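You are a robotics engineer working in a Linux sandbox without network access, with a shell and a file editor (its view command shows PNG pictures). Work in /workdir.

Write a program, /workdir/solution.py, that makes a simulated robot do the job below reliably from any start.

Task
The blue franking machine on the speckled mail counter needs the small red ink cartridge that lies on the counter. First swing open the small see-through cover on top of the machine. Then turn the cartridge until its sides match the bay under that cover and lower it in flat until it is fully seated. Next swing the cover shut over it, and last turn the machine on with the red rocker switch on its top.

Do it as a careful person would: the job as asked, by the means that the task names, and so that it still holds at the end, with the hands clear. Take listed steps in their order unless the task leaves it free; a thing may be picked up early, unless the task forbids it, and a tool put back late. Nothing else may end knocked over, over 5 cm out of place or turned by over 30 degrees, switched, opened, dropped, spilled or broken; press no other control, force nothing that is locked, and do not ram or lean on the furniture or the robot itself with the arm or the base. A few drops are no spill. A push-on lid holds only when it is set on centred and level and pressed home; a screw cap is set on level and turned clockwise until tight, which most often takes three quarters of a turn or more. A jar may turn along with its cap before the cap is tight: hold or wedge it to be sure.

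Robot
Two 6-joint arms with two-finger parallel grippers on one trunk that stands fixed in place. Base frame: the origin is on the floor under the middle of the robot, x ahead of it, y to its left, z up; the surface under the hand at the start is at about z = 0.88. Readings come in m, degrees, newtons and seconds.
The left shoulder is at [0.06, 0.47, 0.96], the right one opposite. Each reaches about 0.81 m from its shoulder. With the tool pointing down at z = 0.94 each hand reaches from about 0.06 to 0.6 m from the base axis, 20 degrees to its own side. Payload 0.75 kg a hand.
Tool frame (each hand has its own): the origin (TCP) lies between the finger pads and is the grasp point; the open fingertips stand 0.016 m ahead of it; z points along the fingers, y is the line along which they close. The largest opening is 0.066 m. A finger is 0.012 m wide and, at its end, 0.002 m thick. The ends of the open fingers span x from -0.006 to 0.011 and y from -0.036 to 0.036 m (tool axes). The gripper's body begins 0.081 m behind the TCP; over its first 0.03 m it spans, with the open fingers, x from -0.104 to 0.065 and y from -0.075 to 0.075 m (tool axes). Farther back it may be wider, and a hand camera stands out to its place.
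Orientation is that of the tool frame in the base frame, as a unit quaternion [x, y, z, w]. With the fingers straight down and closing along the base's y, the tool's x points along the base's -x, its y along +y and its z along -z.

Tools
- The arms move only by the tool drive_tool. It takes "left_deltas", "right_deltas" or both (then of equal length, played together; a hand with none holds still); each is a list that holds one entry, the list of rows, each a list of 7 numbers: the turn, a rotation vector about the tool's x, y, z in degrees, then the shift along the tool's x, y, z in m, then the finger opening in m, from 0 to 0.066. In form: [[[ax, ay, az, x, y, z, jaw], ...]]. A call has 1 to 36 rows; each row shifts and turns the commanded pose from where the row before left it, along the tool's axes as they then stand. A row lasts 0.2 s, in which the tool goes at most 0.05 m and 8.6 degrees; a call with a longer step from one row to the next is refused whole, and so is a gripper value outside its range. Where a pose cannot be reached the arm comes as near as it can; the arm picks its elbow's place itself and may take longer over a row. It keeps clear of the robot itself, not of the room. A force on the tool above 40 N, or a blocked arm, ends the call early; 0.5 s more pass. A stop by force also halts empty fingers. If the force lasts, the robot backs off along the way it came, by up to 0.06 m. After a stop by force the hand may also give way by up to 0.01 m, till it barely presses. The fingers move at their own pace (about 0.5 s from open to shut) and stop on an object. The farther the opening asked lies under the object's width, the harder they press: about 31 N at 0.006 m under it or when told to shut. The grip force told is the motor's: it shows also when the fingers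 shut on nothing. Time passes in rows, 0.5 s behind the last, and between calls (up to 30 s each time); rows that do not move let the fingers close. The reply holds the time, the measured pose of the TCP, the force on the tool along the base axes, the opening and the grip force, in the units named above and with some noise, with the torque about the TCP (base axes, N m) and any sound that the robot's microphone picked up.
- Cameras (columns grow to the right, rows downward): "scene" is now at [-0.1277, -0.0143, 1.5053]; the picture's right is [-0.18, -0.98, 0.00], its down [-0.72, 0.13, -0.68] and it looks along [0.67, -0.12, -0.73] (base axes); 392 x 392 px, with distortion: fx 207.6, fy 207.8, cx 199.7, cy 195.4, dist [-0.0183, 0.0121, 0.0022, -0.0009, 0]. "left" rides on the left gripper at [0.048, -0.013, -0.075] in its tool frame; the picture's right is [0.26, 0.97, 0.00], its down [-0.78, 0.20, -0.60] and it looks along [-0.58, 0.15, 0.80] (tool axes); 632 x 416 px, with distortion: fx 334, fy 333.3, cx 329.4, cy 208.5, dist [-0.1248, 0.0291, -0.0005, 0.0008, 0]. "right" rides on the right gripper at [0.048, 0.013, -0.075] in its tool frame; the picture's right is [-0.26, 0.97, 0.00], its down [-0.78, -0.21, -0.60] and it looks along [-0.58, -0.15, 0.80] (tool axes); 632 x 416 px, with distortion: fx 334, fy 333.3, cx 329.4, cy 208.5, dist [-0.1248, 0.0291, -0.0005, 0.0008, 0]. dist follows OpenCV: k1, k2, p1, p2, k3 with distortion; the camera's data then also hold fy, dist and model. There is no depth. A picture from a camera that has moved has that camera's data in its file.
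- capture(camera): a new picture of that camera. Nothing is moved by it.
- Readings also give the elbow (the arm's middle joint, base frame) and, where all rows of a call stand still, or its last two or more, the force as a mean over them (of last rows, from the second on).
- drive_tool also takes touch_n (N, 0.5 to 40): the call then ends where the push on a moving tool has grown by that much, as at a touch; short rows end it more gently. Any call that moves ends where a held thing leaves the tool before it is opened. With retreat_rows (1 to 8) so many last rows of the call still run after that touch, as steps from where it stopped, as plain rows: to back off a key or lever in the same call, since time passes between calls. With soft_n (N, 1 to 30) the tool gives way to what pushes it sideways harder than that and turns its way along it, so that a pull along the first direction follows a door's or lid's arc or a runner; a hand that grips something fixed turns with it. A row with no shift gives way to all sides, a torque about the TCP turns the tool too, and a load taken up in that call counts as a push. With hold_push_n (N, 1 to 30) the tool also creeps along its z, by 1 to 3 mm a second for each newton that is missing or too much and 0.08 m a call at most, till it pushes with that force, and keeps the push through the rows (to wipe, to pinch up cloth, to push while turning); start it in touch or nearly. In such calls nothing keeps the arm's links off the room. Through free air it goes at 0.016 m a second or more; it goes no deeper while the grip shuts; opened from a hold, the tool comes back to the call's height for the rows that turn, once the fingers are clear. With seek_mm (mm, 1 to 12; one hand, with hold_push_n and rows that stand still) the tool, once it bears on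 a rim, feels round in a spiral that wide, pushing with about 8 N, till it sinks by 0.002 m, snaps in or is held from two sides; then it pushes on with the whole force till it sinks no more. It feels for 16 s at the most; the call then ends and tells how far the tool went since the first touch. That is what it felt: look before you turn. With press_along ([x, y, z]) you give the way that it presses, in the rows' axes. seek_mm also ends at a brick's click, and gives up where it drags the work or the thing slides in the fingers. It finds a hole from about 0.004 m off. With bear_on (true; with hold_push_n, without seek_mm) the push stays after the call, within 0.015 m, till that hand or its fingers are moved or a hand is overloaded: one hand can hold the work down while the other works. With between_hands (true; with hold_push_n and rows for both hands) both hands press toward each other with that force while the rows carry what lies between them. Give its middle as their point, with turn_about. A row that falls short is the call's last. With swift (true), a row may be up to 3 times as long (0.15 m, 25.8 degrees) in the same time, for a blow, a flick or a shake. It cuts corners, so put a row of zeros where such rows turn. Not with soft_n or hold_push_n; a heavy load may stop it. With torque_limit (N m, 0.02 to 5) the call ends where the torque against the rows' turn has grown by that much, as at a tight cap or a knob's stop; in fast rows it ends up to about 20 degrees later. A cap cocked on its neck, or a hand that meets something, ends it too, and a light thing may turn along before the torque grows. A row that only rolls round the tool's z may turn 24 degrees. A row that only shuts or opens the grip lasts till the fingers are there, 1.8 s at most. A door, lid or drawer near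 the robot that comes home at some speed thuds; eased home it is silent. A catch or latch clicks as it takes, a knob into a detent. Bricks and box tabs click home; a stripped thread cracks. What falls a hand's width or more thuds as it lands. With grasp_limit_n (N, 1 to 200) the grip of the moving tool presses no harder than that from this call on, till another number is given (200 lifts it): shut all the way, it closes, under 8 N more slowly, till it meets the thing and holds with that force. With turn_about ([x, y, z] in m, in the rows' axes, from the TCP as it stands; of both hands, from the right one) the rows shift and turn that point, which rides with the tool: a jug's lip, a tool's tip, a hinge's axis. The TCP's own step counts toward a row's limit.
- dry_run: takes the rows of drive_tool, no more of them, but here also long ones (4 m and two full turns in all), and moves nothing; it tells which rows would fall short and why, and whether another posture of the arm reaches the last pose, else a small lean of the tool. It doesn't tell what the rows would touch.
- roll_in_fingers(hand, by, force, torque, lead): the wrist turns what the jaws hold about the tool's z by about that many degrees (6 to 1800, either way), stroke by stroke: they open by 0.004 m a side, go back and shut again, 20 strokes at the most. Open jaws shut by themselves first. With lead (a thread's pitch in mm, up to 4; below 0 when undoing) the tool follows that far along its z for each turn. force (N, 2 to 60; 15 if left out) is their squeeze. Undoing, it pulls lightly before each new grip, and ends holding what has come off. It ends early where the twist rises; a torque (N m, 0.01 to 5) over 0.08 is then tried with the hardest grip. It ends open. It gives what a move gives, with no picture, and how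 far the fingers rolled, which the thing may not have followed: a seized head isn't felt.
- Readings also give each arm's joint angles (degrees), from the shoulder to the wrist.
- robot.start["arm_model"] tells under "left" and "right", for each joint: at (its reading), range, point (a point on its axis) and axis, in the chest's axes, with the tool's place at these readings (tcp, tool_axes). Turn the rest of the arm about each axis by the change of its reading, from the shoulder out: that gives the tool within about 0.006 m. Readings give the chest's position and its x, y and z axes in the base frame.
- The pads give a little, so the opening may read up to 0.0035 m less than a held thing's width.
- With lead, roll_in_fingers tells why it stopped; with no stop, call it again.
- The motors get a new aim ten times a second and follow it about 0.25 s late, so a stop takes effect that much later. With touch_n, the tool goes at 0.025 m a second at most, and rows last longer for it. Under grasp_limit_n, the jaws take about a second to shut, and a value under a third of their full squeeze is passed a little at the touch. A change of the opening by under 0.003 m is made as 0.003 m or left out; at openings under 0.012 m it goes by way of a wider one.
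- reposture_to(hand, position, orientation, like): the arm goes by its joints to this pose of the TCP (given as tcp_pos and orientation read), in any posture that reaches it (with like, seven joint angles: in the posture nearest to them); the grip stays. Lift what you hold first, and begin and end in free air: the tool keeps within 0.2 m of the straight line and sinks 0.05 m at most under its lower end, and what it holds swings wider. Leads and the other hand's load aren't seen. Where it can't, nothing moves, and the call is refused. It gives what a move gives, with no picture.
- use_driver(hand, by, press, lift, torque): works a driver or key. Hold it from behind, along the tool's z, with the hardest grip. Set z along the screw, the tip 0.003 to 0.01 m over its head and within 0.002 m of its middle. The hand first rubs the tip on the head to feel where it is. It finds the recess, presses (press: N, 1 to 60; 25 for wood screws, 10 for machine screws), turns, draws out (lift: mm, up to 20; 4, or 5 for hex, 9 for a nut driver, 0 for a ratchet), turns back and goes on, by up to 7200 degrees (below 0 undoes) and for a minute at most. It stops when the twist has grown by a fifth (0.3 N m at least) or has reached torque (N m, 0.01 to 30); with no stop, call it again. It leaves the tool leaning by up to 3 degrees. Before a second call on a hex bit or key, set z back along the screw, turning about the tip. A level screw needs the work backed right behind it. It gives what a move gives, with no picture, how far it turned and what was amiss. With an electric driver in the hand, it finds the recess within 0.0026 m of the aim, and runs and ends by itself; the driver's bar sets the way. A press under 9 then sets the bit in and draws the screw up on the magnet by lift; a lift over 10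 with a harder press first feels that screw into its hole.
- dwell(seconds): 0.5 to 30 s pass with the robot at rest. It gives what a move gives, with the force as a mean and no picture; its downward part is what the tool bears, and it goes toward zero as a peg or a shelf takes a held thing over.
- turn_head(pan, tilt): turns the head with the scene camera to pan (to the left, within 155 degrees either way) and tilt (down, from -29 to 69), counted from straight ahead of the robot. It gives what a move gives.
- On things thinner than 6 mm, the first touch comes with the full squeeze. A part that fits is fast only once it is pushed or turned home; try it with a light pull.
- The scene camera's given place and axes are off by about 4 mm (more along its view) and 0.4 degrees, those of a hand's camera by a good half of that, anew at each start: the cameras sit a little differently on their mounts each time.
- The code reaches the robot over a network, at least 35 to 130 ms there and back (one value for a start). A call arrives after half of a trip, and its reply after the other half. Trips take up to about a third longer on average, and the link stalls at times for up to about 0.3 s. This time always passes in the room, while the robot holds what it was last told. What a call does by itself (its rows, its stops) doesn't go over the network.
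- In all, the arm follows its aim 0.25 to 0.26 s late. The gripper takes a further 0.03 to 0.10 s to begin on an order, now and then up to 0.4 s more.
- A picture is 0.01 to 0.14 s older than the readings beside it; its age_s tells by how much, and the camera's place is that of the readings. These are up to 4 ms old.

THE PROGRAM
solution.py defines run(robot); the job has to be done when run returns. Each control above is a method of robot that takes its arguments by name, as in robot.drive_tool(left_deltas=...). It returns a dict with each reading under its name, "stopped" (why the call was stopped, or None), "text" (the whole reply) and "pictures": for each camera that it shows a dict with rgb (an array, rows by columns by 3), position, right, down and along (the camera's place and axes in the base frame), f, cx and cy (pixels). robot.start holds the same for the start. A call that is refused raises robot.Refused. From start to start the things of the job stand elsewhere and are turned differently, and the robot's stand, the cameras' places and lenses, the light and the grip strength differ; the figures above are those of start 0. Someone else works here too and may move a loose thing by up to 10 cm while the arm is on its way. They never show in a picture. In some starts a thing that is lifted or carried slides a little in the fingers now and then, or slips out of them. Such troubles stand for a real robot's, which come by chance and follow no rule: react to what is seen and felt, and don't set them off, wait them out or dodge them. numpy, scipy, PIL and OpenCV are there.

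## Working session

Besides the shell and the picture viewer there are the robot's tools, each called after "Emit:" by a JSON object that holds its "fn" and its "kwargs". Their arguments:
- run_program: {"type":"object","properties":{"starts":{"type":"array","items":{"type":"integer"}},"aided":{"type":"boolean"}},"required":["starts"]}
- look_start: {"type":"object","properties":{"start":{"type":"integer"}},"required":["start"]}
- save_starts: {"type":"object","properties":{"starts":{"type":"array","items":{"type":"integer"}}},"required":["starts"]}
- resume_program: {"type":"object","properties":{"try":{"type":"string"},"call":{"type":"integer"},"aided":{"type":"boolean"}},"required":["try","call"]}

Start 0 reads:
time: 0.0
left_tcp_pos: [0.3004, 0.4702, 1.1576]
left_orientation: [0.0, 1.0, -0.001, -0.004]
left_wrist_force: [0.3, 0.5, 0.1]
left_torque: [0.02, -0.02, 0.01]
left_width: 0.066
left_finger_force: 0.2
left_joint angles: [-0.2, -19.2, 0.0, 90.9, 0.1, 108.9, -0.2]
left_elbow: [0.0182, 0.47, 1.263]
right_tcp_pos: [0.3007, -0.4697, 1.1582]
right_orientation: [0.001, 1.0, 0.001, -0.003]
right_wrist_force: [0.1, 0.0, 0.0]
right_torque: [0.0, -0.01, 0.04]
right_width: 0.066
right_finger_force: 0.0
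right_joint angles: [0.0, -19.2, 0.0, 90.7, 0.1, 109.0, 0.1]
right_elbow: [0.0178, -0.4699, 1.2631]
chest position: [0.0002, -0.0002, 0.9601]
chest axes: [[1.0, 0.0, 0.0], [0.0, 1.0, 0.0], [0.0, 0.0, 1.0]]
head pan, tilt: [-10.2, 47.0]
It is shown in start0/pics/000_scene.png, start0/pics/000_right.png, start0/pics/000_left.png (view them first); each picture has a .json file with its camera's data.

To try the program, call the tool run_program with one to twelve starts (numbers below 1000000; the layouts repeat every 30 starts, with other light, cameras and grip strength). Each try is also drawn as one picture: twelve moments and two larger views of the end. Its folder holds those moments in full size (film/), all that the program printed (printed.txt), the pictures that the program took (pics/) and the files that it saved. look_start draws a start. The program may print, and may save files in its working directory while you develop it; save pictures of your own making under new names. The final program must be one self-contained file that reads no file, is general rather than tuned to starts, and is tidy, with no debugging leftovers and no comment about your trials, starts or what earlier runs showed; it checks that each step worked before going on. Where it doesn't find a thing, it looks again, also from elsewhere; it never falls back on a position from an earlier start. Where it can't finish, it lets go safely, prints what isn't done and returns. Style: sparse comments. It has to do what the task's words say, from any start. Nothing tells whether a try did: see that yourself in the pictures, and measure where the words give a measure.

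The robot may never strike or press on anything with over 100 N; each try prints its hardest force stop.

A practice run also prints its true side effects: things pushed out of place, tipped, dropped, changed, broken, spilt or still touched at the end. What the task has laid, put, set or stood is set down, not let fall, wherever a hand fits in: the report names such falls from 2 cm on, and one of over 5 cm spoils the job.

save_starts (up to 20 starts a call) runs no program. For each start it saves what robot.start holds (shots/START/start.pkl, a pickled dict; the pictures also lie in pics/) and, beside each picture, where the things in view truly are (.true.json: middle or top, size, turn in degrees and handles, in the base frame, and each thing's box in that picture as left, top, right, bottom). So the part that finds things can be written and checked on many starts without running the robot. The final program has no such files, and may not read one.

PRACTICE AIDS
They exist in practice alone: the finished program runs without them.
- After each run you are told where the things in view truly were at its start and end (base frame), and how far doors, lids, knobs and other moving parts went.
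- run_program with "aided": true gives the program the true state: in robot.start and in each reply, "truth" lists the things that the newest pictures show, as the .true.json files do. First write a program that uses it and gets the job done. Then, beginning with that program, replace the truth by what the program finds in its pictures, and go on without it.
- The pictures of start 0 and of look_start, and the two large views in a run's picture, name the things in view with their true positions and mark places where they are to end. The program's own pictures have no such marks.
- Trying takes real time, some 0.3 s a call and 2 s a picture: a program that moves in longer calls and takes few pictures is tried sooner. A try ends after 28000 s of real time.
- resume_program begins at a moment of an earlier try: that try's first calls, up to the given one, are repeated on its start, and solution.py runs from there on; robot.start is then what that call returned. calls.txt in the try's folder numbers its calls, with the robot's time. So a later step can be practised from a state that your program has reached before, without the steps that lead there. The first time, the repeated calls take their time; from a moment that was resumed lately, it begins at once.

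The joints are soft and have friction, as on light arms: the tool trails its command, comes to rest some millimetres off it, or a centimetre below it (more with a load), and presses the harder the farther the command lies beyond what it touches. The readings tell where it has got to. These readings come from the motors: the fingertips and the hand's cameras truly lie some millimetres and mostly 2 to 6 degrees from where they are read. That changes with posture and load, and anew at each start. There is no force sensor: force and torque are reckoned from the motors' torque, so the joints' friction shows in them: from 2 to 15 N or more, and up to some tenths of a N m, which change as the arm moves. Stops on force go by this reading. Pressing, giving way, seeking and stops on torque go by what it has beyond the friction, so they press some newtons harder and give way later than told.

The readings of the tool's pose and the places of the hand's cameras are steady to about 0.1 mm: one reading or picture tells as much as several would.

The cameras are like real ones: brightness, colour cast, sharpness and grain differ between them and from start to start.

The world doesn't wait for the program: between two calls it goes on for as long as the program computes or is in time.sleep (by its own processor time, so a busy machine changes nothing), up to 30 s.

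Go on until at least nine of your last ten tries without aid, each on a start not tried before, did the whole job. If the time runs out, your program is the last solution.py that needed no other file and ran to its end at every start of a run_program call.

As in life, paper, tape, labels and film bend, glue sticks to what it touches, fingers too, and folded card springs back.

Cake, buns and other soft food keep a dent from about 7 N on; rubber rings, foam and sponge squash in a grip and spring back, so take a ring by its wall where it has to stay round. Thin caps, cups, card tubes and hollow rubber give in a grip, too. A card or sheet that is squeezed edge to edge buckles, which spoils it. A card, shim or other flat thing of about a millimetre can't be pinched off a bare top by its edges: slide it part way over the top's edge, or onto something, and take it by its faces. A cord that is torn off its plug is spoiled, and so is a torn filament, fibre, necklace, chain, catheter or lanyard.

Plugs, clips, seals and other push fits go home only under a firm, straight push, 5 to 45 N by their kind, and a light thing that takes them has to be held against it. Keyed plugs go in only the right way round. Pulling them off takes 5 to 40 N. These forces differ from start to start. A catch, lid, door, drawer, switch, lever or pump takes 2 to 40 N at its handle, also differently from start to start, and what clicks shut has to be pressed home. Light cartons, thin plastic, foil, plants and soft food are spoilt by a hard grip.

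```bash
cd /workdir; ls -laR . | head -50; cat start0/pics/*.json; nproc; free -g; python3 -c "import cv2, scipy, numpy; print(cv2.__version__, scipy.__version__, numpy.__version__)"; pip list 2>/dev/null
```

```text
.:
total 16
drwxr-xr-x  4 agent agent 4096 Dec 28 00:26 .
drwxr-xr-x 22 root  root  4096 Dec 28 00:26 ..
drwxr-xr-x  2 agent agent 4096 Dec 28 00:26 pics
drwxr-xr-x  3 agent agent 4096 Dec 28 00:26 start0

./pics:
total 8
drwxr-xr-x 2 agent agent 4096 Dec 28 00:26 .
drwxr-xr-x 4 agent agent 4096 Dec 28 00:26 ..

./start0:
total 12
drwxr-xr-x 3 agent agent 4096 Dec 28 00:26 .
drwxr-xr-x 4 agent agent 4096 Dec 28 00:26 ..
drwxr-xr-x 2 agent agent 4096 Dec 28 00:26 pics

./start0/pics:
total 1076
drwxr-xr-x 2 agent agent   4096 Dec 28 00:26 .
drwxr-xr-x 3 agent agent   4096 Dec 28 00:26 ..
-rw-r--r-- 1 agent agent    276 Jan  1  1970 000_left.json
-rw-r--r-- 1 agent agent 387279 Jan  1  1970 000_left.png
-rw-r--r-- 1 agent agent    278 Jan  1  1970 000_right.json
-rw-r--r-- 1 agent agent 436640 Jan  1  1970 000_right.png
-rw-r--r-- 1 agent agent    277 Jan  1  1970 000_scene.json
-rw-r--r-- 1 agent agent 252958 Jan  1  1970 000_scene.png
{"position": [0.2529, 0.4572, 1.2333], "right": [-0.2552, 0.9669, 0.0004], "down": [0.7822, 0.2063, 0.588], "along": [0.5684, 0.1504, -0.8089], "f": 334.0, "cx": 329.4, "cy": 208.5, "fy": 333.3, "dist": [-0.1248, 0.0291, -0.0005, 0.0008, 0], "model": "radial", "age_s": 0.033}{"position": [0.254, -0.4576, 1.2336], "right": [0.2586, 0.966, -0.0022], "down": [0.7805, -0.2075, 0.5897], "along": [0.5692, -0.1542, -0.8076], "f": 334.0, "cx": 329.4, "cy": 208.5, "fy": 333.3, "dist": [-0.1248, 0.0291, -0.0005, 0.0008, 0], "model": "radial", "age_s": 0.044}{"position": [-0.1277, -0.0143, 1.5053], "right": [-0.1775, -0.9841, 0.0], "down":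 [-0.72, 0.1299, -0.6818], "along": [0.6709, -0.121, -0.7316], "f": 207.6, "cx": 199.7, "cy": 195.4, "fy": 207.8, "dist": [-0.0183, 0.0121, 0.0022, -0.0009, 0], "model": "radial", "age_s": 0.033}2
               total        used        free      shared  buff/cache   available
Mem:               3           0           3           0           0           3
Swap:              0           0           0
4.12.0 1.16.1 2.3.5
```

View /workdir/start0/pics/000_scene.png

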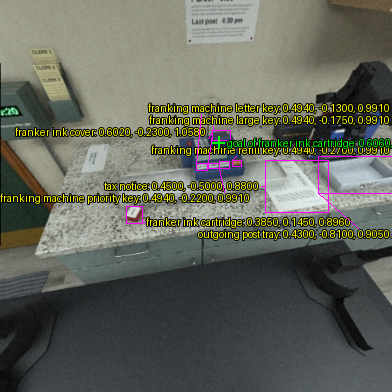

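View /workdir/start0/pics/000_right.png

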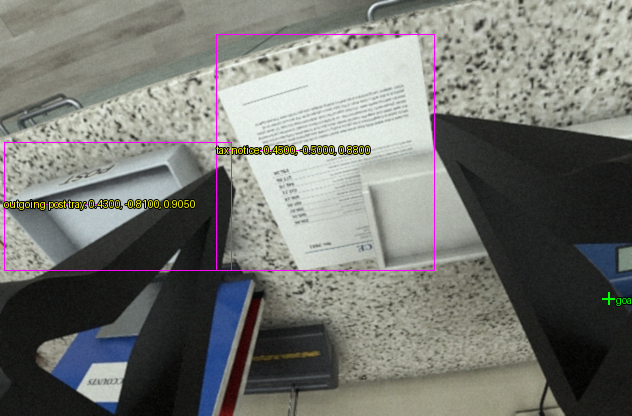

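View /workdir/start0/pics/000_left.png

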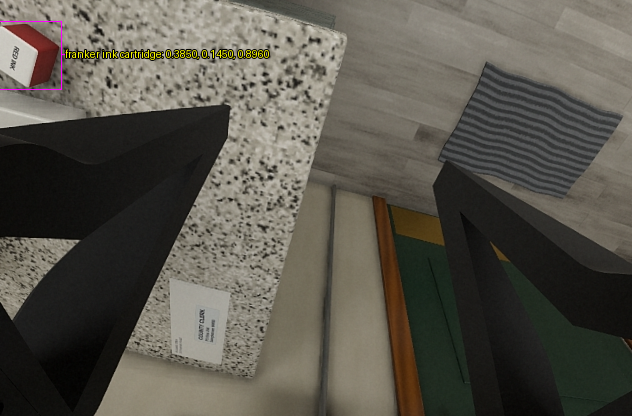

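Emit:
{"fn": "save_starts", "kwargs": {"starts": [0,1,2,3,4,5,6,7,8,9,10,11,12,13,14,15,16,17,18,19]}}

```text
shots/0: start.pkl, pics/000_scene.true.json, pics/000_right.true.json, pics/000_left.true.json
shots/1: start.pkl, pics/000_scene.true.json, pics/000_right.true.json, pics/000_left.true.json
shots/2: start.pkl, pics/000_scene.true.json, pics/000_right.true.json, pics/000_left.true.json
shots/3: start.pkl, pics/000_scene.true.json, pics/000_right.true.json, pics/000_left.true.json
shots/4: start.pkl, pics/000_scene.true.json, pics/000_right.true.json, pics/000_left.true.json
shots/5: start.pkl, pics/000_scene.true.json, pics/000_right.true.json, pics/000_left.true.json
shots/6: start.pkl, pics/000_scene.true.json, pics/000_right.true.json, pics/000_left.true.json
shots/7: start.pkl, pics/000_scene.true.json, pics/000_right.true.json, pics/000_left.true.json
shots/8: start.pkl, pics/000_scene.true.json, pics/000_right.true.json, pics/000_left.true.json
shots/9: start.pkl, pics/000_scene.true.json, pics/000_right.true.json, pics/000_left.true.json
shots/10: start.pkl, pics/000_scene.true.json, pics/000_right.true.json, pics/000_left.true.json
shots/11: start.pkl, pics/000_scene.true.json, pics/000_right.true.json, pics/000_left.true.json
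shots/12: start.pkl, pics/000_scene.true.json, pics/000_right.true.json, pics/000_left.true.json
shots/13: start.pkl, pics/000_scene.true.json, pics/000_right.true.json, pics/000_left.true.json
shots/14: start.pkl, pics/000_scene.true.json, pics/000_right.true.json, pics/000_left.true.json
shots/15: start.pkl, pics/000_scene.true.json, pics/000_right.true.json, pics/000_left.true.json
shots/16: start.pkl, pics/000_scene.true.json, pics/000_right.true.json, pics/000_left.true.json
shots/17: start.pkl, pics/000_scene.true.json, pics/000_right.true.json, pics/000_left.true.json
shots/18: start.pkl, pics/000_scene.true.json, pics/000_right.true.json, pics/000_left.true.json
shots/19: start.pkl, pics/000_scene.true.json, pics/000_right.true.json, pics/000_left.true.json
```

Emit:
{"fn": "look_start", "kwargs": {"start": 1}}

```text
time: 0.0
left_tcp_pos: [0.3003, 0.4696, 1.1579]
left_orientation: [0.0, 1.0, 0.0, -0.004]
left_wrist_force: [0.3, -0.2, -0.3]
left_torque: [0.02, -0.05, 0.04]
left_width: 0.0661
left_finger_force: 0.0
left_joint angles: [0.1, -19.3, 0.0, 90.8, 0.0, 108.9, 0.0]
left_elbow: [0.0169, 0.47, 1.2629]
right_tcp_pos: [0.3007, -0.4707, 1.1578]
right_orientation: [-0.001, 1.0, 0.0, -0.003]
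right_wrist_force: [0.2, 0.5, 0.6]
right_torque: [-0.01, 0.02, -0.03]
right_width: 0.0661
right_finger_force: 0.1
right_joint angles: [-0.1, -19.2, 0.0, 90.8, 0.0, 108.9, -0.2]
right_elbow: [0.0181, -0.4699, 1.263]
chest position: [0.0001, 0.0001, 0.96]
chest axes: [[1.0, 0.0, 0.0], [0.0, 1.0, 0.0], [0.0, 0.0, 1.0]]
head pan, tilt: [-8.4, 47.2]
pictures: runs/002_start1/pics/000_scene.png, runs/002_start1/pics/000_right.png, runs/002_start1/pics/000_left.png
```

```bash
cd /workdir; ls -R shots/0 runs; cat shots/0/pics/000_scene.true.json; echo; python3 -c "
import pickle
d=pickle.load(open('shots/0/start.pkl','rb'))
for k,v in d.items():
    if k=='pictures':
        for c,p in v.items():
            print(c,{a:(b if a!='rgb' else b.shape) for a,b in p.items()})
    else: print(k, repr(v))
"
```

```text
runs:
002_start1

runs/002_start1:
pics

runs/002_start1/pics:
000_left.json
000_left.png
000_right.json
000_right.png
000_scene.json
000_scene.png

shots/0:
pics
start.pkl

shots/0/pics:
000_left.json
000_left.png
000_left.true.json
000_right.json
000_right.png
000_right.true.json
000_scene.json
000_scene.png
000_scene.true.json
{"time_s": 0.0, "things": [{"name": "franker ink cover", "centre": [0.602, -0.23, 1.058], "handles": [[0.573, -0.23, 1.058]], "moves": "turns", "axis": [0.0, 1.0, 0.0], "pivot": [0.632, -0.1, 1.058], "now": -0.0, "shut_open": [0.0, 100.0], "box": [212, 130, 230, 140]}, {"name": "franker ink cartridge", "centre": [0.385, 0.145, 0.896], "size": [0.048, 0.04, 0.033], "yaw": -24.0, "tilt": 0, "foot_top_z": [0.88, 0.913], "box": [126, 206, 142, 223]}, {"name": "franker ink bay", "top": [0.606, -0.23, 1.019], "size": [0.054, 0.046], "yaw": -90.0}, {"name": "tax notice", "centre": [0.45, -0.5, 0.88], "corners": [[0.307, -0.397, 0.881], [0.315, -0.613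, 0.881], [0.593, -0.603, 0.88], [0.586, -0.387, 0.88]], "top_z": 0.881, "own_corners": [[0.307, -0.397, 0.881], [0.315, -0.613, 0.881], [0.593, -0.603, 0.88], [0.586, -0.387, 0.88]], "lies_open": 1.0, "box": [265, 160, 328, 212]}, {"name": "franking machine refill key", "centre": [0.494, -0.27, 0.991], "handles": [[0.493, -0.27, 0.995]], "moves": "slides", "axis": [0.38, 0.0, -0.92], "now": -0.0, "shut_open": [0.0, 0.002], "box": [232, 160, 241, 166]}, {"name": "franking machine priority key", "centre": [0.494, -0.22, 0.991], "handles": [[0.493, -0.22, 0.995]], "moves": "slides", "axis": [0.38, 0.0, -0.92], "now": -0.0, "shut_open": [0.0, 0.002], "box": [219, 161, 229, 168]}, {"name": "franking machine large key", "centre": [0.494, -0.175, 0.991], "handles": [[0.493, -0.175, 0.995]], "moves": "slides", "axis": [0.38, 0.0, -0.92], "now": -0.0, "shut_open": [0.0, 0.002], "box": [208, 163, 219, 168]}, {"name": "franking machine letter key", "centre": [0.494, -0.13, 0.991], "handles": [[0.493, -0.13, 0.995]], "moves": "slides", "axis": [0.38, 0.0, -0.92], "now": -0.0, "shut_open": [0.0, 0.002], "box": [196, 163, 207, 170]}, {"name": "outgoing post tray", "centre": [0.43, -0.81, 0.905], "size": [0.27, 0.14, 0.05], "yaw": -90.0, "tilt": 0, "foot_top_z": [0.88, 0.93], "box": [318, 156, 398, 193]}]}
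stopped None
text 'time: 0.0\nleft_tcp_pos: [0.3004, 0.4702, 1.1576]\nleft_orientation: [0.0, 1.0, -0.001, -0.004]\nleft_wrist_force: [0.3, 0.5, 0.1]\nleft_torque: [0.02, -0.02, 0.01]\nleft_width: 0.066\nleft_finger_force: 0.2\nleft_joint angles: [-0.2, -19.2, 0.0, 90.9, 0.1, 108.9, -0.2]\nleft_elbow: [0.0182, 0.47, 1.263]\nright_tcp_pos: [0.3007, -0.4697, 1.1582]\nright_orientation: [0.001, 1.0, 0.001, -0.003]\nright_wrist_force: [0.1, 0.0, 0.0]\nright_torque: [0.0, -0.01, 0.04]\nright_width: 0.066\nright_finger_force: 0.0\nright_joint angles: [0.0, -19.2, 0.0, 90.7, 0.1, 109.0, 0.1]\nright_elbow: [0.0178, -0.4699, 1.2631]\nchest position: [0.0002, -0.0002, 0.9601]\nchest axes: [[1.0, 0.0, 0.0], [0.0, 1.0, 0.0], [0.0, 0.0, 1.0]]\nhead pan, tilt: [-10.2, 47.0]'
time 0.0
left_tcp_pos [0.3004, 0.4702, 1.1576]
left_orientation [0.0, 1.0, -0.001, -0.004]
left_wrist_force [0.3, 0.5, 0.1]
left_torque [0.02, -0.02, 0.01]
left_width 0.066
left_finger_force 0.2
left_joint angles [-0.2, -19.2, 0.0, 90.9, 0.1, 108.9, -0.2]
left_elbow [0.0182, 0.47, 1.263]
right_tcp_pos [0.3007, -0.4697, 1.1582]
right_orientation [0.001, 1.0, 0.001, -0.003]
right_wrist_force [0.1, 0.0, 0.0]
right_torque [0.0, -0.01, 0.04]
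right_width 0.066
right_finger_force 0.0
right_joint angles [0.0, -19.2, 0.0, 90.7, 0.1, 109.0, 0.1]
right_elbow [0.0178, -0.4699, 1.2631]
chest position [0.0002, -0.0002, 0.9601]
chest axes [[1.0, 0.0, 0.0], [0.0, 1.0, 0.0], [0.0, 0.0, 1.0]]
head pan, tilt [-10.2, 47.0]
scene {'position': array([-0.1277, -0.0143,  1.5053]), 'right': array([-0.1775, -0.9841,  0.    ]), 'down': array([-0.72  ,  0.1299, -0.6818]), 'along': array([ 0.6709, -0.121 , -0.7316]), 'f': 207.6, 'cx': 199.7, 'cy': 195.4, 'fy': 207.8, 'dist': array([-0.0183,  0.0121,  0.0022, -0.0009,  0.    ]), 'model': 'radial', 'age_s': 0.033, 'rgb': (392, 392, 3)}
right {'position': array([ 0.254 , -0.4576,  1.2336]), 'right': array([ 0.2586,  0.966 , -0.0022]), 'down': array([ 0.7805, -0.2075,  0.5897]), 'along': array([ 0.5692, -0.1542, -0.8076]), 'f': 334.0, 'cx': 329.4, 'cy': 208.5, 'fy': 333.3, 'dist': array([-0.1248,  0.0291, -0.0005,  0.0008,  0.    ]), 'model': 'radial', 'age_s': 0.044, 'rgb': (416, 632, 3)}
left {'position': array([0.2529, 0.4572, 1.2333]), 'right': array([-2.552e-01,  9.669e-01,  4.000e-04]), 'down': array([0.7822, 0.2063, 0.588 ]), 'along': array([ 0.5684,  0.1504, -0.8089]), 'f': 334.0, 'cx': 329.4, 'cy': 208.5, 'fy': 333.3, 'dist': array([-0.1248,  0.0291, -0.0005,  0.0008,  0.    ]), 'model': 'radial', 'age_s': 0.033, 'rgb': (416, 632, 3)}
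arm_model {'left': {'at': [-0.15, -19.21, 0.0, 90.87, 0.09, 108.91, -0.2], 'range': [[-175.0, 175.0], [-104.0, 70.0], [0.0, 0.0], [2.0, 178.0], [-175.0, 175.0], [-105.0, 126.0], [-175.0, 175.0]], 'point': [[0.06, 0.47, -0.048], [0.06, 0.47, 0.0], [0.06, 0.47, 0.0], [0.0175, 0.4699, 0.3029], [0.2073, 0.4704, 0.3658], [0.3023, 0.4706, 0.3973], [0.3012, 0.4705, 0.2925]], 'axis': [[0.0, 0.0, -1.0], [-0.0026, 1.0, 0.0], [0.0, 0.0, 0.0], [-0.0026, 1.0, 0.0], [-0.9492, -0.0025, -0.3146], [-0.0021, 1.0, -0.0015], [0.01, 0.0015, 0.9999]], 'slides': [False, False, False, False, False, False, False], 'tcp': [0.3004, 0.4703, 0.1975], 'tool_axes': [[-1.0, 0.0005, 0.0092], [0.0005, 1.0, -0.0015], [-0.0092, -0.0015, -1.0]]}, 'right': {'at': [0.0, -19.17, 0.0, 90.7, 0.06, 108.96, 0.1], 'range': [[-175.0, 175.0], [-104.0, 70.0], [0.0, 0.0], [2.0, 178.0], [-175.0, 175.0], [-105.0, 126.0], [-175.0, 175.0]], 'point': [[0.06, -0.47, -0.0481], [0.06, -0.47, 0.0], [0.06, -0.47, 0.0], [0.0178, -0.47, 0.3029], [0.2075, -0.47, 0.3663], [0.3023, -0.47, 0.3979], [0.3014, -0.4699, 0.2932]], 'axis': [[0.0, 0.0, 1.0], [0.0, 1.0, 0.0], [0.0, 0.0, 0.0], [0.0, 1.0, 0.0], [0.9485, 0.0, 0.3167], [-0.0003, 1.0, 0.001], [-0.0086, 0.0009, -1.0]], 'slides': [False, False, False, False, False, False, False], 'tcp': [0.3007, -0.4698, 0.1982], 'tool_axes': [[-1.0, 0.0022, 0.0078], [0.0022, 1.0, 0.0009], [-0.0078, 0.0009, -1.0]]}}
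```

View /workdir/runs/002_start1/pics/000_scene.png

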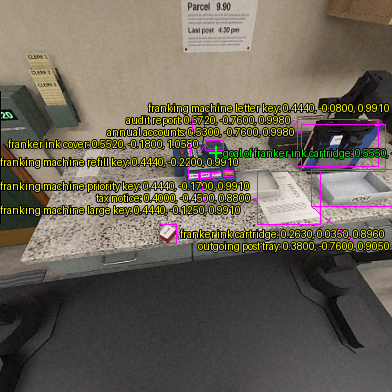

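Emit:
{"fn": "save_starts", "kwargs": {"starts": [20,21,22,23,24,25,26,27,28,29]}}

```text
shots/20: start.pkl, pics/000_scene.true.json, pics/000_right.true.json, pics/000_left.true.json
shots/21: start.pkl, pics/000_scene.true.json, pics/000_right.true.json, pics/000_left.true.json
shots/22: start.pkl, pics/000_scene.true.json, pics/000_right.true.json, pics/000_left.true.json
shots/23: start.pkl, pics/000_scene.true.json, pics/000_right.true.json, pics/000_left.true.json
shots/24: start.pkl, pics/000_scene.true.json, pics/000_right.true.json, pics/000_left.true.json
shots/25: start.pkl, pics/000_scene.true.json, pics/000_right.true.json, pics/000_left.true.json
shots/26: start.pkl, pics/000_scene.true.json, pics/000_right.true.json, pics/000_left.true.json
shots/27: start.pkl, pics/000_scene.true.json, pics/000_right.true.json, pics/000_left.true.json
shots/28: start.pkl, pics/000_scene.true.json, pics/000_right.true.json, pics/000_left.true.json
shots/29: start.pkl, pics/000_scene.true.json, pics/000_right.true.json, pics/000_left.true.json
```

```bash
cd /workdir; mkdir -p dev; cat > dev/list.py <<'E'
import json,pickle,glob,os
import numpy as np
names=set()
for s in range(30):
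    if not os.path.exists(f'shots/{s}'): continue
    th={}
    for c in ('scene','left','right'):
        for t in json.load(open(f'shots/{s}/pics/000_{c}.true.json'))['things']:
            th[t['name']]=t; names.add(t['name'])
    d=pickle.load(open(f'shots/{s}/start.pkl','rb'))
    c=th.get('franker ink cover',{}); k=th.get('franker ink cartridge',{}); b=th.get('franker ink bay',{})
    print(s,'cov',c.get('centre'),c.get('handles'),c.get('axis'),c.get('pivot'),'| cart',k.get('centre'),k.get('size'),k.get('yaw'),'| bay',b.get('top'),b.get('size'),b.get('yaw'), d['head pan, tilt'], d['pictures']['scene']['rgb'].shape, d['pictures']['left']['rgb'].shape, d['pictures']['left']['f'])
    for n in th:
        if 'switch' in n or 'power' in n: print('    ',th[n])
print(names)
E
python3 dev/list.py
python3 - <<'E'
import pickle,cv2,numpy as np
ims=[]
for s in range(6):
    d=pickle.load(open(f'/workdir/shots/{s}/start.pkl','rb'))
    im=d['pictures']['scene']['rgb']
    ims.append(cv2.resize(im[90:270,90:300],None,fx=3,fy=3,interpolation=cv2.INTER_CUBIC))
m=np.vstack([np.hstack(ims[:3]),np.hstack(ims[3:])])
cv2.imwrite('/workdir/dev/m.png',m[...,::-1])
E
```

```text
0 cov [0.602, -0.23, 1.058] [[0.573, -0.23, 1.058]] [0.0, 1.0, 0.0] [0.632, -0.1, 1.058] | cart [0.385, 0.145, 0.896] [0.048, 0.04, 0.033] -24.0 | bay [0.606, -0.23, 1.019] [0.054, 0.046] -90.0 [-10.2, 47.0] (392, 392, 3) (416, 632, 3) 334.0
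1 cov [0.552, -0.18, 1.058] [[0.523, -0.18, 1.058]] [0.0, 1.0, 0.0] [0.582, -0.05, 1.058] | cart [0.263, 0.035, 0.896] [0.048, 0.04, 0.033] -41.0 | bay [0.555, -0.18, 1.019] [0.054, 0.046] -90.0 [-8.4, 47.2] (392, 392, 3) (416, 632, 3) 334.0
2 cov [0.602, -0.23, 1.058] [[0.573, -0.23, 1.058]] [0.0, 1.0, 0.0] [0.632, -0.1, 1.058] | cart [0.387, 0.042, 0.896] [0.048, 0.04, 0.033] 70.0 | bay [0.606, -0.23, 1.019] [0.054, 0.046] -90.0 [-5.8, 45.1] (392, 392, 3) (416, 632, 3) 334.0
3 cov [0.552, -0.18, 1.058] [[0.523, -0.18, 1.058]] [0.0, 1.0, 0.0] [0.582, -0.05, 1.058] | cart [0.302, 0.124, 0.896] [0.048, 0.04, 0.033] -60.0 | bay [0.556, -0.18, 1.019] [0.054, 0.046] -90.0 [-4.4, 49.0] (392, 392, 3) (416, 632, 3) 334.0
4 cov [0.552, -0.18, 1.058] [[0.523, -0.18, 1.058]] [0.0, 1.0, 0.0] [0.582, -0.05, 1.058] | cart [0.331, 0.113, 0.896] [0.048, 0.04, 0.033] 111.0 | bay [0.555, -0.18, 1.019] [0.054, 0.046] -90.0 [2.0, 40.1] (392, 392, 3) (416, 632, 3) 334.0
5 cov [0.552, -0.18, 1.058] [[0.523, -0.18, 1.058]] [0.0, 1.0, 0.0] [0.582, -0.05, 1.058] | cart [0.331, 0.086, 0.896] [0.048, 0.04, 0.033] -167.0 | bay [0.556, -0.18, 1.019] [0.054, 0.046] -90.0 [-1.8, 36.4] (392, 392, 3) (416, 632, 3) 334.0
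6 cov [0.552, -0.08, 1.058] [[0.523, -0.08, 1.058]] [0.0, 1.0, 0.0] [0.582, 0.05, 1.058] | cart [0.277, 0.279, 0.896] [0.048, 0.04, 0.033] 164.0 | bay [0.556, -0.08, 1.019] [0.054, 0.046] -90.0 [3.8, 48.5] (392, 392, 3) (416, 632, 3) 334.0
7 cov [0.552, 0.02, 1.058] [[0.523, 0.02, 1.058]] [0.0, 1.0, 0.0] [0.582, 0.15, 1.058] | cart [0.283, 0.352, 0.896] [0.048, 0.04, 0.033] 170.0 | bay [0.556, 0.02, 1.019] [0.054, 0.046] -90.0 [9.1, 33.7] (392, 392, 3) (416, 632, 3) 334.0
8 cov [0.552, -0.08, 1.058] [[0.523, -0.08, 1.058]] [0.0, 1.0, 0.0] [0.582, 0.05, 1.058] | cart [0.282, 0.052, 0.896] [0.048, 0.04, 0.033] -47.0 | bay [0.556, -0.08, 1.019] [0.054, 0.046] -90.0 [-1.8, 51.5] (392, 392, 3) (416, 632, 3) 334.0
9 cov [0.552, -0.08, 1.058] [[0.523, -0.08, 1.058]] [0.0, 1.0, 0.0] [0.582, 0.05, 1.058] | cart [0.303, 0.111, 0.896] [0.048, 0.04, 0.033] 64.0 | bay [0.556, -0.08, 1.019] [0.054, 0.046] -90.0 [-3.7, 42.4] (392, 392, 3) (416, 632, 3) 334.0
10 cov [0.552, -0.28, 1.058] [[0.523, -0.28, 1.058]] [0.0, 1.0, 0.0] [0.582, -0.15, 1.058] | cart [0.262, 0.106, 0.896] [0.048, 0.04, 0.033] 64.0 | bay [0.556, -0.28, 1.019] [0.054, 0.046] -90.0 [-9.3, 45.3] (392, 392, 3) (416, 632, 3) 334.0
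11 cov None None None None | cart [0.351, -0.034, 0.896] [0.048, 0.04, 0.033] 172.0 | bay [0.605, -0.23, 1.019] [0.054, 0.046] -90.0 [-23.2, 47.9] (392, 392, 3) (416, 632, 3) 334.0
12 cov [0.551, -0.28, 1.058] [[0.522, -0.28, 1.058]] [0.0, 1.0, 0.0] [0.582, -0.15, 1.058] | cart [0.328, -0.024, 0.896] [0.048, 0.04, 0.033] 1.0 | bay [0.555, -0.28, 1.019] [0.054, 0.046] -90.0 [-24.5, 45.5] (392, 392, 3) (416, 632, 3) 334.0
13 cov [0.602, -0.03, 1.058] [[0.573, -0.03, 1.058]] [0.0, 1.0, 0.0] [0.632, 0.1, 1.058] | cart [0.355, 0.144, 0.896] [0.048, 0.04, 0.033] 33.0 | bay [0.606, -0.03, 1.019] [0.054, 0.046] -90.0 [12.7, 45.4] (392, 392, 3) (416, 632, 3) 334.0
14 cov [0.602, -0.23, 1.058] [[0.573, -0.23, 1.058]] [0.0, 1.0, 0.0] [0.632, -0.1, 1.058] | cart [0.393, 0.059, 0.896] [0.048, 0.04, 0.033] -163.0 | bay [0.606, -0.23, 1.019] [0.054, 0.046] -90.0 [2.8, 44.0] (392, 392, 3) (416, 632, 3) 334.0
15 cov [0.602, -0.28, 1.058] [[0.573, -0.28, 1.058]] [0.0, 1.0, 0.0] [0.632, -0.15, 1.058] | cart [0.328, 0.086, 0.896] [0.048, 0.04, 0.033] -148.0 | bay [0.606, -0.28, 1.019] [0.054, 0.046] -90.0 [-15.9, 40.3] (392, 392, 3) (416, 632, 3) 334.0
16 cov [0.552, 0.02, 1.058] [[0.523, 0.02, 1.058]] [0.0, 1.0, 0.0] [0.582, 0.15, 1.058] | cart [0.323, 0.267, 0.896] [0.048, 0.04, 0.033] 123.0 | bay [0.556, 0.02, 1.019] [0.054, 0.046] -90.0 [14.7, 38.2] (392, 392, 3) (416, 632, 3) 334.0
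17 cov [0.552, -0.18, 1.058] [[0.523, -0.18, 1.058]] [0.0, 1.0, 0.0] [0.582, -0.05, 1.058] | cart [0.282, 0.177, 0.896] [0.048, 0.04, 0.033] -180.0 | bay [0.556, -0.18, 1.019] [0.054, 0.046] -90.0 [-1.7, 41.0] (392, 392, 3) (416, 632, 3) 334.0
18 cov [0.552, -0.23, 1.058] [[0.523, -0.23, 1.058]] [0.0, 1.0, 0.0] [0.582, -0.1, 1.058] | cart [0.273, -0.082, 0.896] [0.048, 0.04, 0.033] -157.0 | bay [0.556, -0.23, 1.019] [0.054, 0.046] -90.0 [-10.7, 39.1] (392, 392, 3) (416, 632, 3) 334.0
19 cov None None None None | cart [0.304, 0.149, 0.896] [0.048, 0.04, 0.033] -52.0 | bay [0.556, -0.08, 1.019] [0.054, 0.046] -90.0 [9.7, 45.1] (392, 392, 3) (416, 632, 3) 334.0
20 cov [0.552, -0.18, 1.058] [[0.523, -0.18, 1.058]] [0.0, 1.0, 0.0] [0.582, -0.05, 1.058] | cart [0.325, 0.085, 0.896] [0.048, 0.04, 0.033] -31.0 | bay [0.555, -0.18, 1.019] [0.054, 0.046] -90.0 [0.2, 46.9] (392, 392, 3) (416, 632, 3) 334.0
21 cov [0.652, -0.28, 1.058] [[0.623, -0.28, 1.058]] [0.0, 1.0, 0.0] [0.682, -0.15, 1.058] | cart [0.397, 0.113, 0.896] [0.048, 0.04, 0.033] 92.0 | bay [0.656, -0.28, 1.019] [0.054, 0.046] -90.0 [-17.5, 41.5] (392, 392, 3) (416, 632, 3) 334.0
22 cov [0.602, -0.23, 1.058] [[0.573, -0.23, 1.058]] [0.0, 1.0, 0.0] [0.632, -0.1, 1.058] | cart [0.334, 0.069, 0.896] [0.048, 0.04, 0.033] -53.0 | bay [0.606, -0.23, 1.019] [0.054, 0.046] -90.0 [-5.4, 35.9] (392, 392, 3) (416, 632, 3) 334.0
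23 cov [0.551, -0.23, 1.058] [[0.522, -0.23, 1.058]] [0.0, 1.0, 0.0] [0.582, -0.1, 1.058] | cart [0.274, 0.066, 0.896] [0.048, 0.04, 0.033] -104.0 | bay [0.555, -0.23, 1.019] [0.054, 0.046] -90.0 [-7.9, 45.4] (392, 392, 3) (416, 632, 3) 334.0
24 cov [0.602, -0.23, 1.058] [[0.573, -0.23, 1.058]] [0.0, 1.0, 0.0] [0.632, -0.1, 1.058] | cart [0.354, 0.149, 0.896] [0.048, 0.04, 0.033] -130.0 | bay [0.606, -0.23, 1.019] [0.054, 0.046] -90.0 [-3.9, 36.1] (392, 392, 3) (416, 632, 3) 334.0
25 cov None None None None | cart [0.435, 0.0, 0.896] [0.048, 0.04, 0.033] -39.0 | bay [0.656, -0.23, 1.019] [0.054, 0.046] -90.0 [-15.2, 44.8] (392, 392, 3) (416, 632, 3) 334.0
     {'name': 'franking machine power switch', 'centre': [0.67, -0.1, 1.018], 'handles': [[0.669, -0.1, 1.022]], 'moves': 'turns', 'axis': [0.0, 1.0, 0.0], 'pivot': [0.671, -0.1, 1.016], 'now': -12.0, 'shut_open': [-12.0, 12.0], 'box': [645, 297, 654, 309]}
26 cov [0.552, -0.18, 1.058] [[0.523, -0.18, 1.058]] [0.0, 1.0, 0.0] [0.582, -0.05, 1.058] | cart [0.329, 0.201, 0.896] [0.048, 0.04, 0.033] -100.0 | bay [0.556, -0.18, 1.019] [0.054, 0.046] -90.0 [-8.3, 48.7] (392, 392, 3) (416, 632, 3) 334.0
27 cov [0.552, -0.08, 1.058] [[0.523, -0.08, 1.058]] [0.0, 1.0, 0.0] [0.582, 0.05, 1.058] | cart [0.274, 0.094, 0.896] [0.048, 0.04, 0.033] 68.0 | bay [0.555, -0.08, 1.019] [0.054, 0.046] -90.0 [8.2, 46.5] (392, 392, 3) (416, 632, 3) 334.0
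28 cov [0.602, -0.28, 1.058] [[0.573, -0.28, 1.058]] [0.0, 1.0, 0.0] [0.632, -0.15, 1.058] | cart [0.344, 0.092, 0.896] [0.048, 0.04, 0.033] -46.0 | bay [0.606, -0.28, 1.019] [0.054, 0.046] -90.0 [-2.9, 46.1] (392, 392, 3) (416, 632, 3) 334.0
29 cov None None None None | cart [0.34, 0.148, 0.896] [0.048, 0.04, 0.033] 95.0 | bay [0.606, -0.03, 1.019] [0.054, 0.046] -90.0 [-1.5, 43.2] (392, 392, 3) (416, 632, 3) 334.0
{'franker ink bay', 'franking machine priority key', 'franking machine seven key', 'franking machine large key', 'tax notice', 'audit report', 'franking machine power switch', 'franking machine five key', 'franking machine letter key', 'franker ink cartridge', 'franker ink cover', 'franking machine refill key', 'outgoing post tray', 'franking machine', 'annual accounts', 'franking machine eight key', 'franking machine zero key', 'franking machine six key', 'franking machine two key', 'franking machine nine key', 'first mail drawer', 'report cooling rack'}
```

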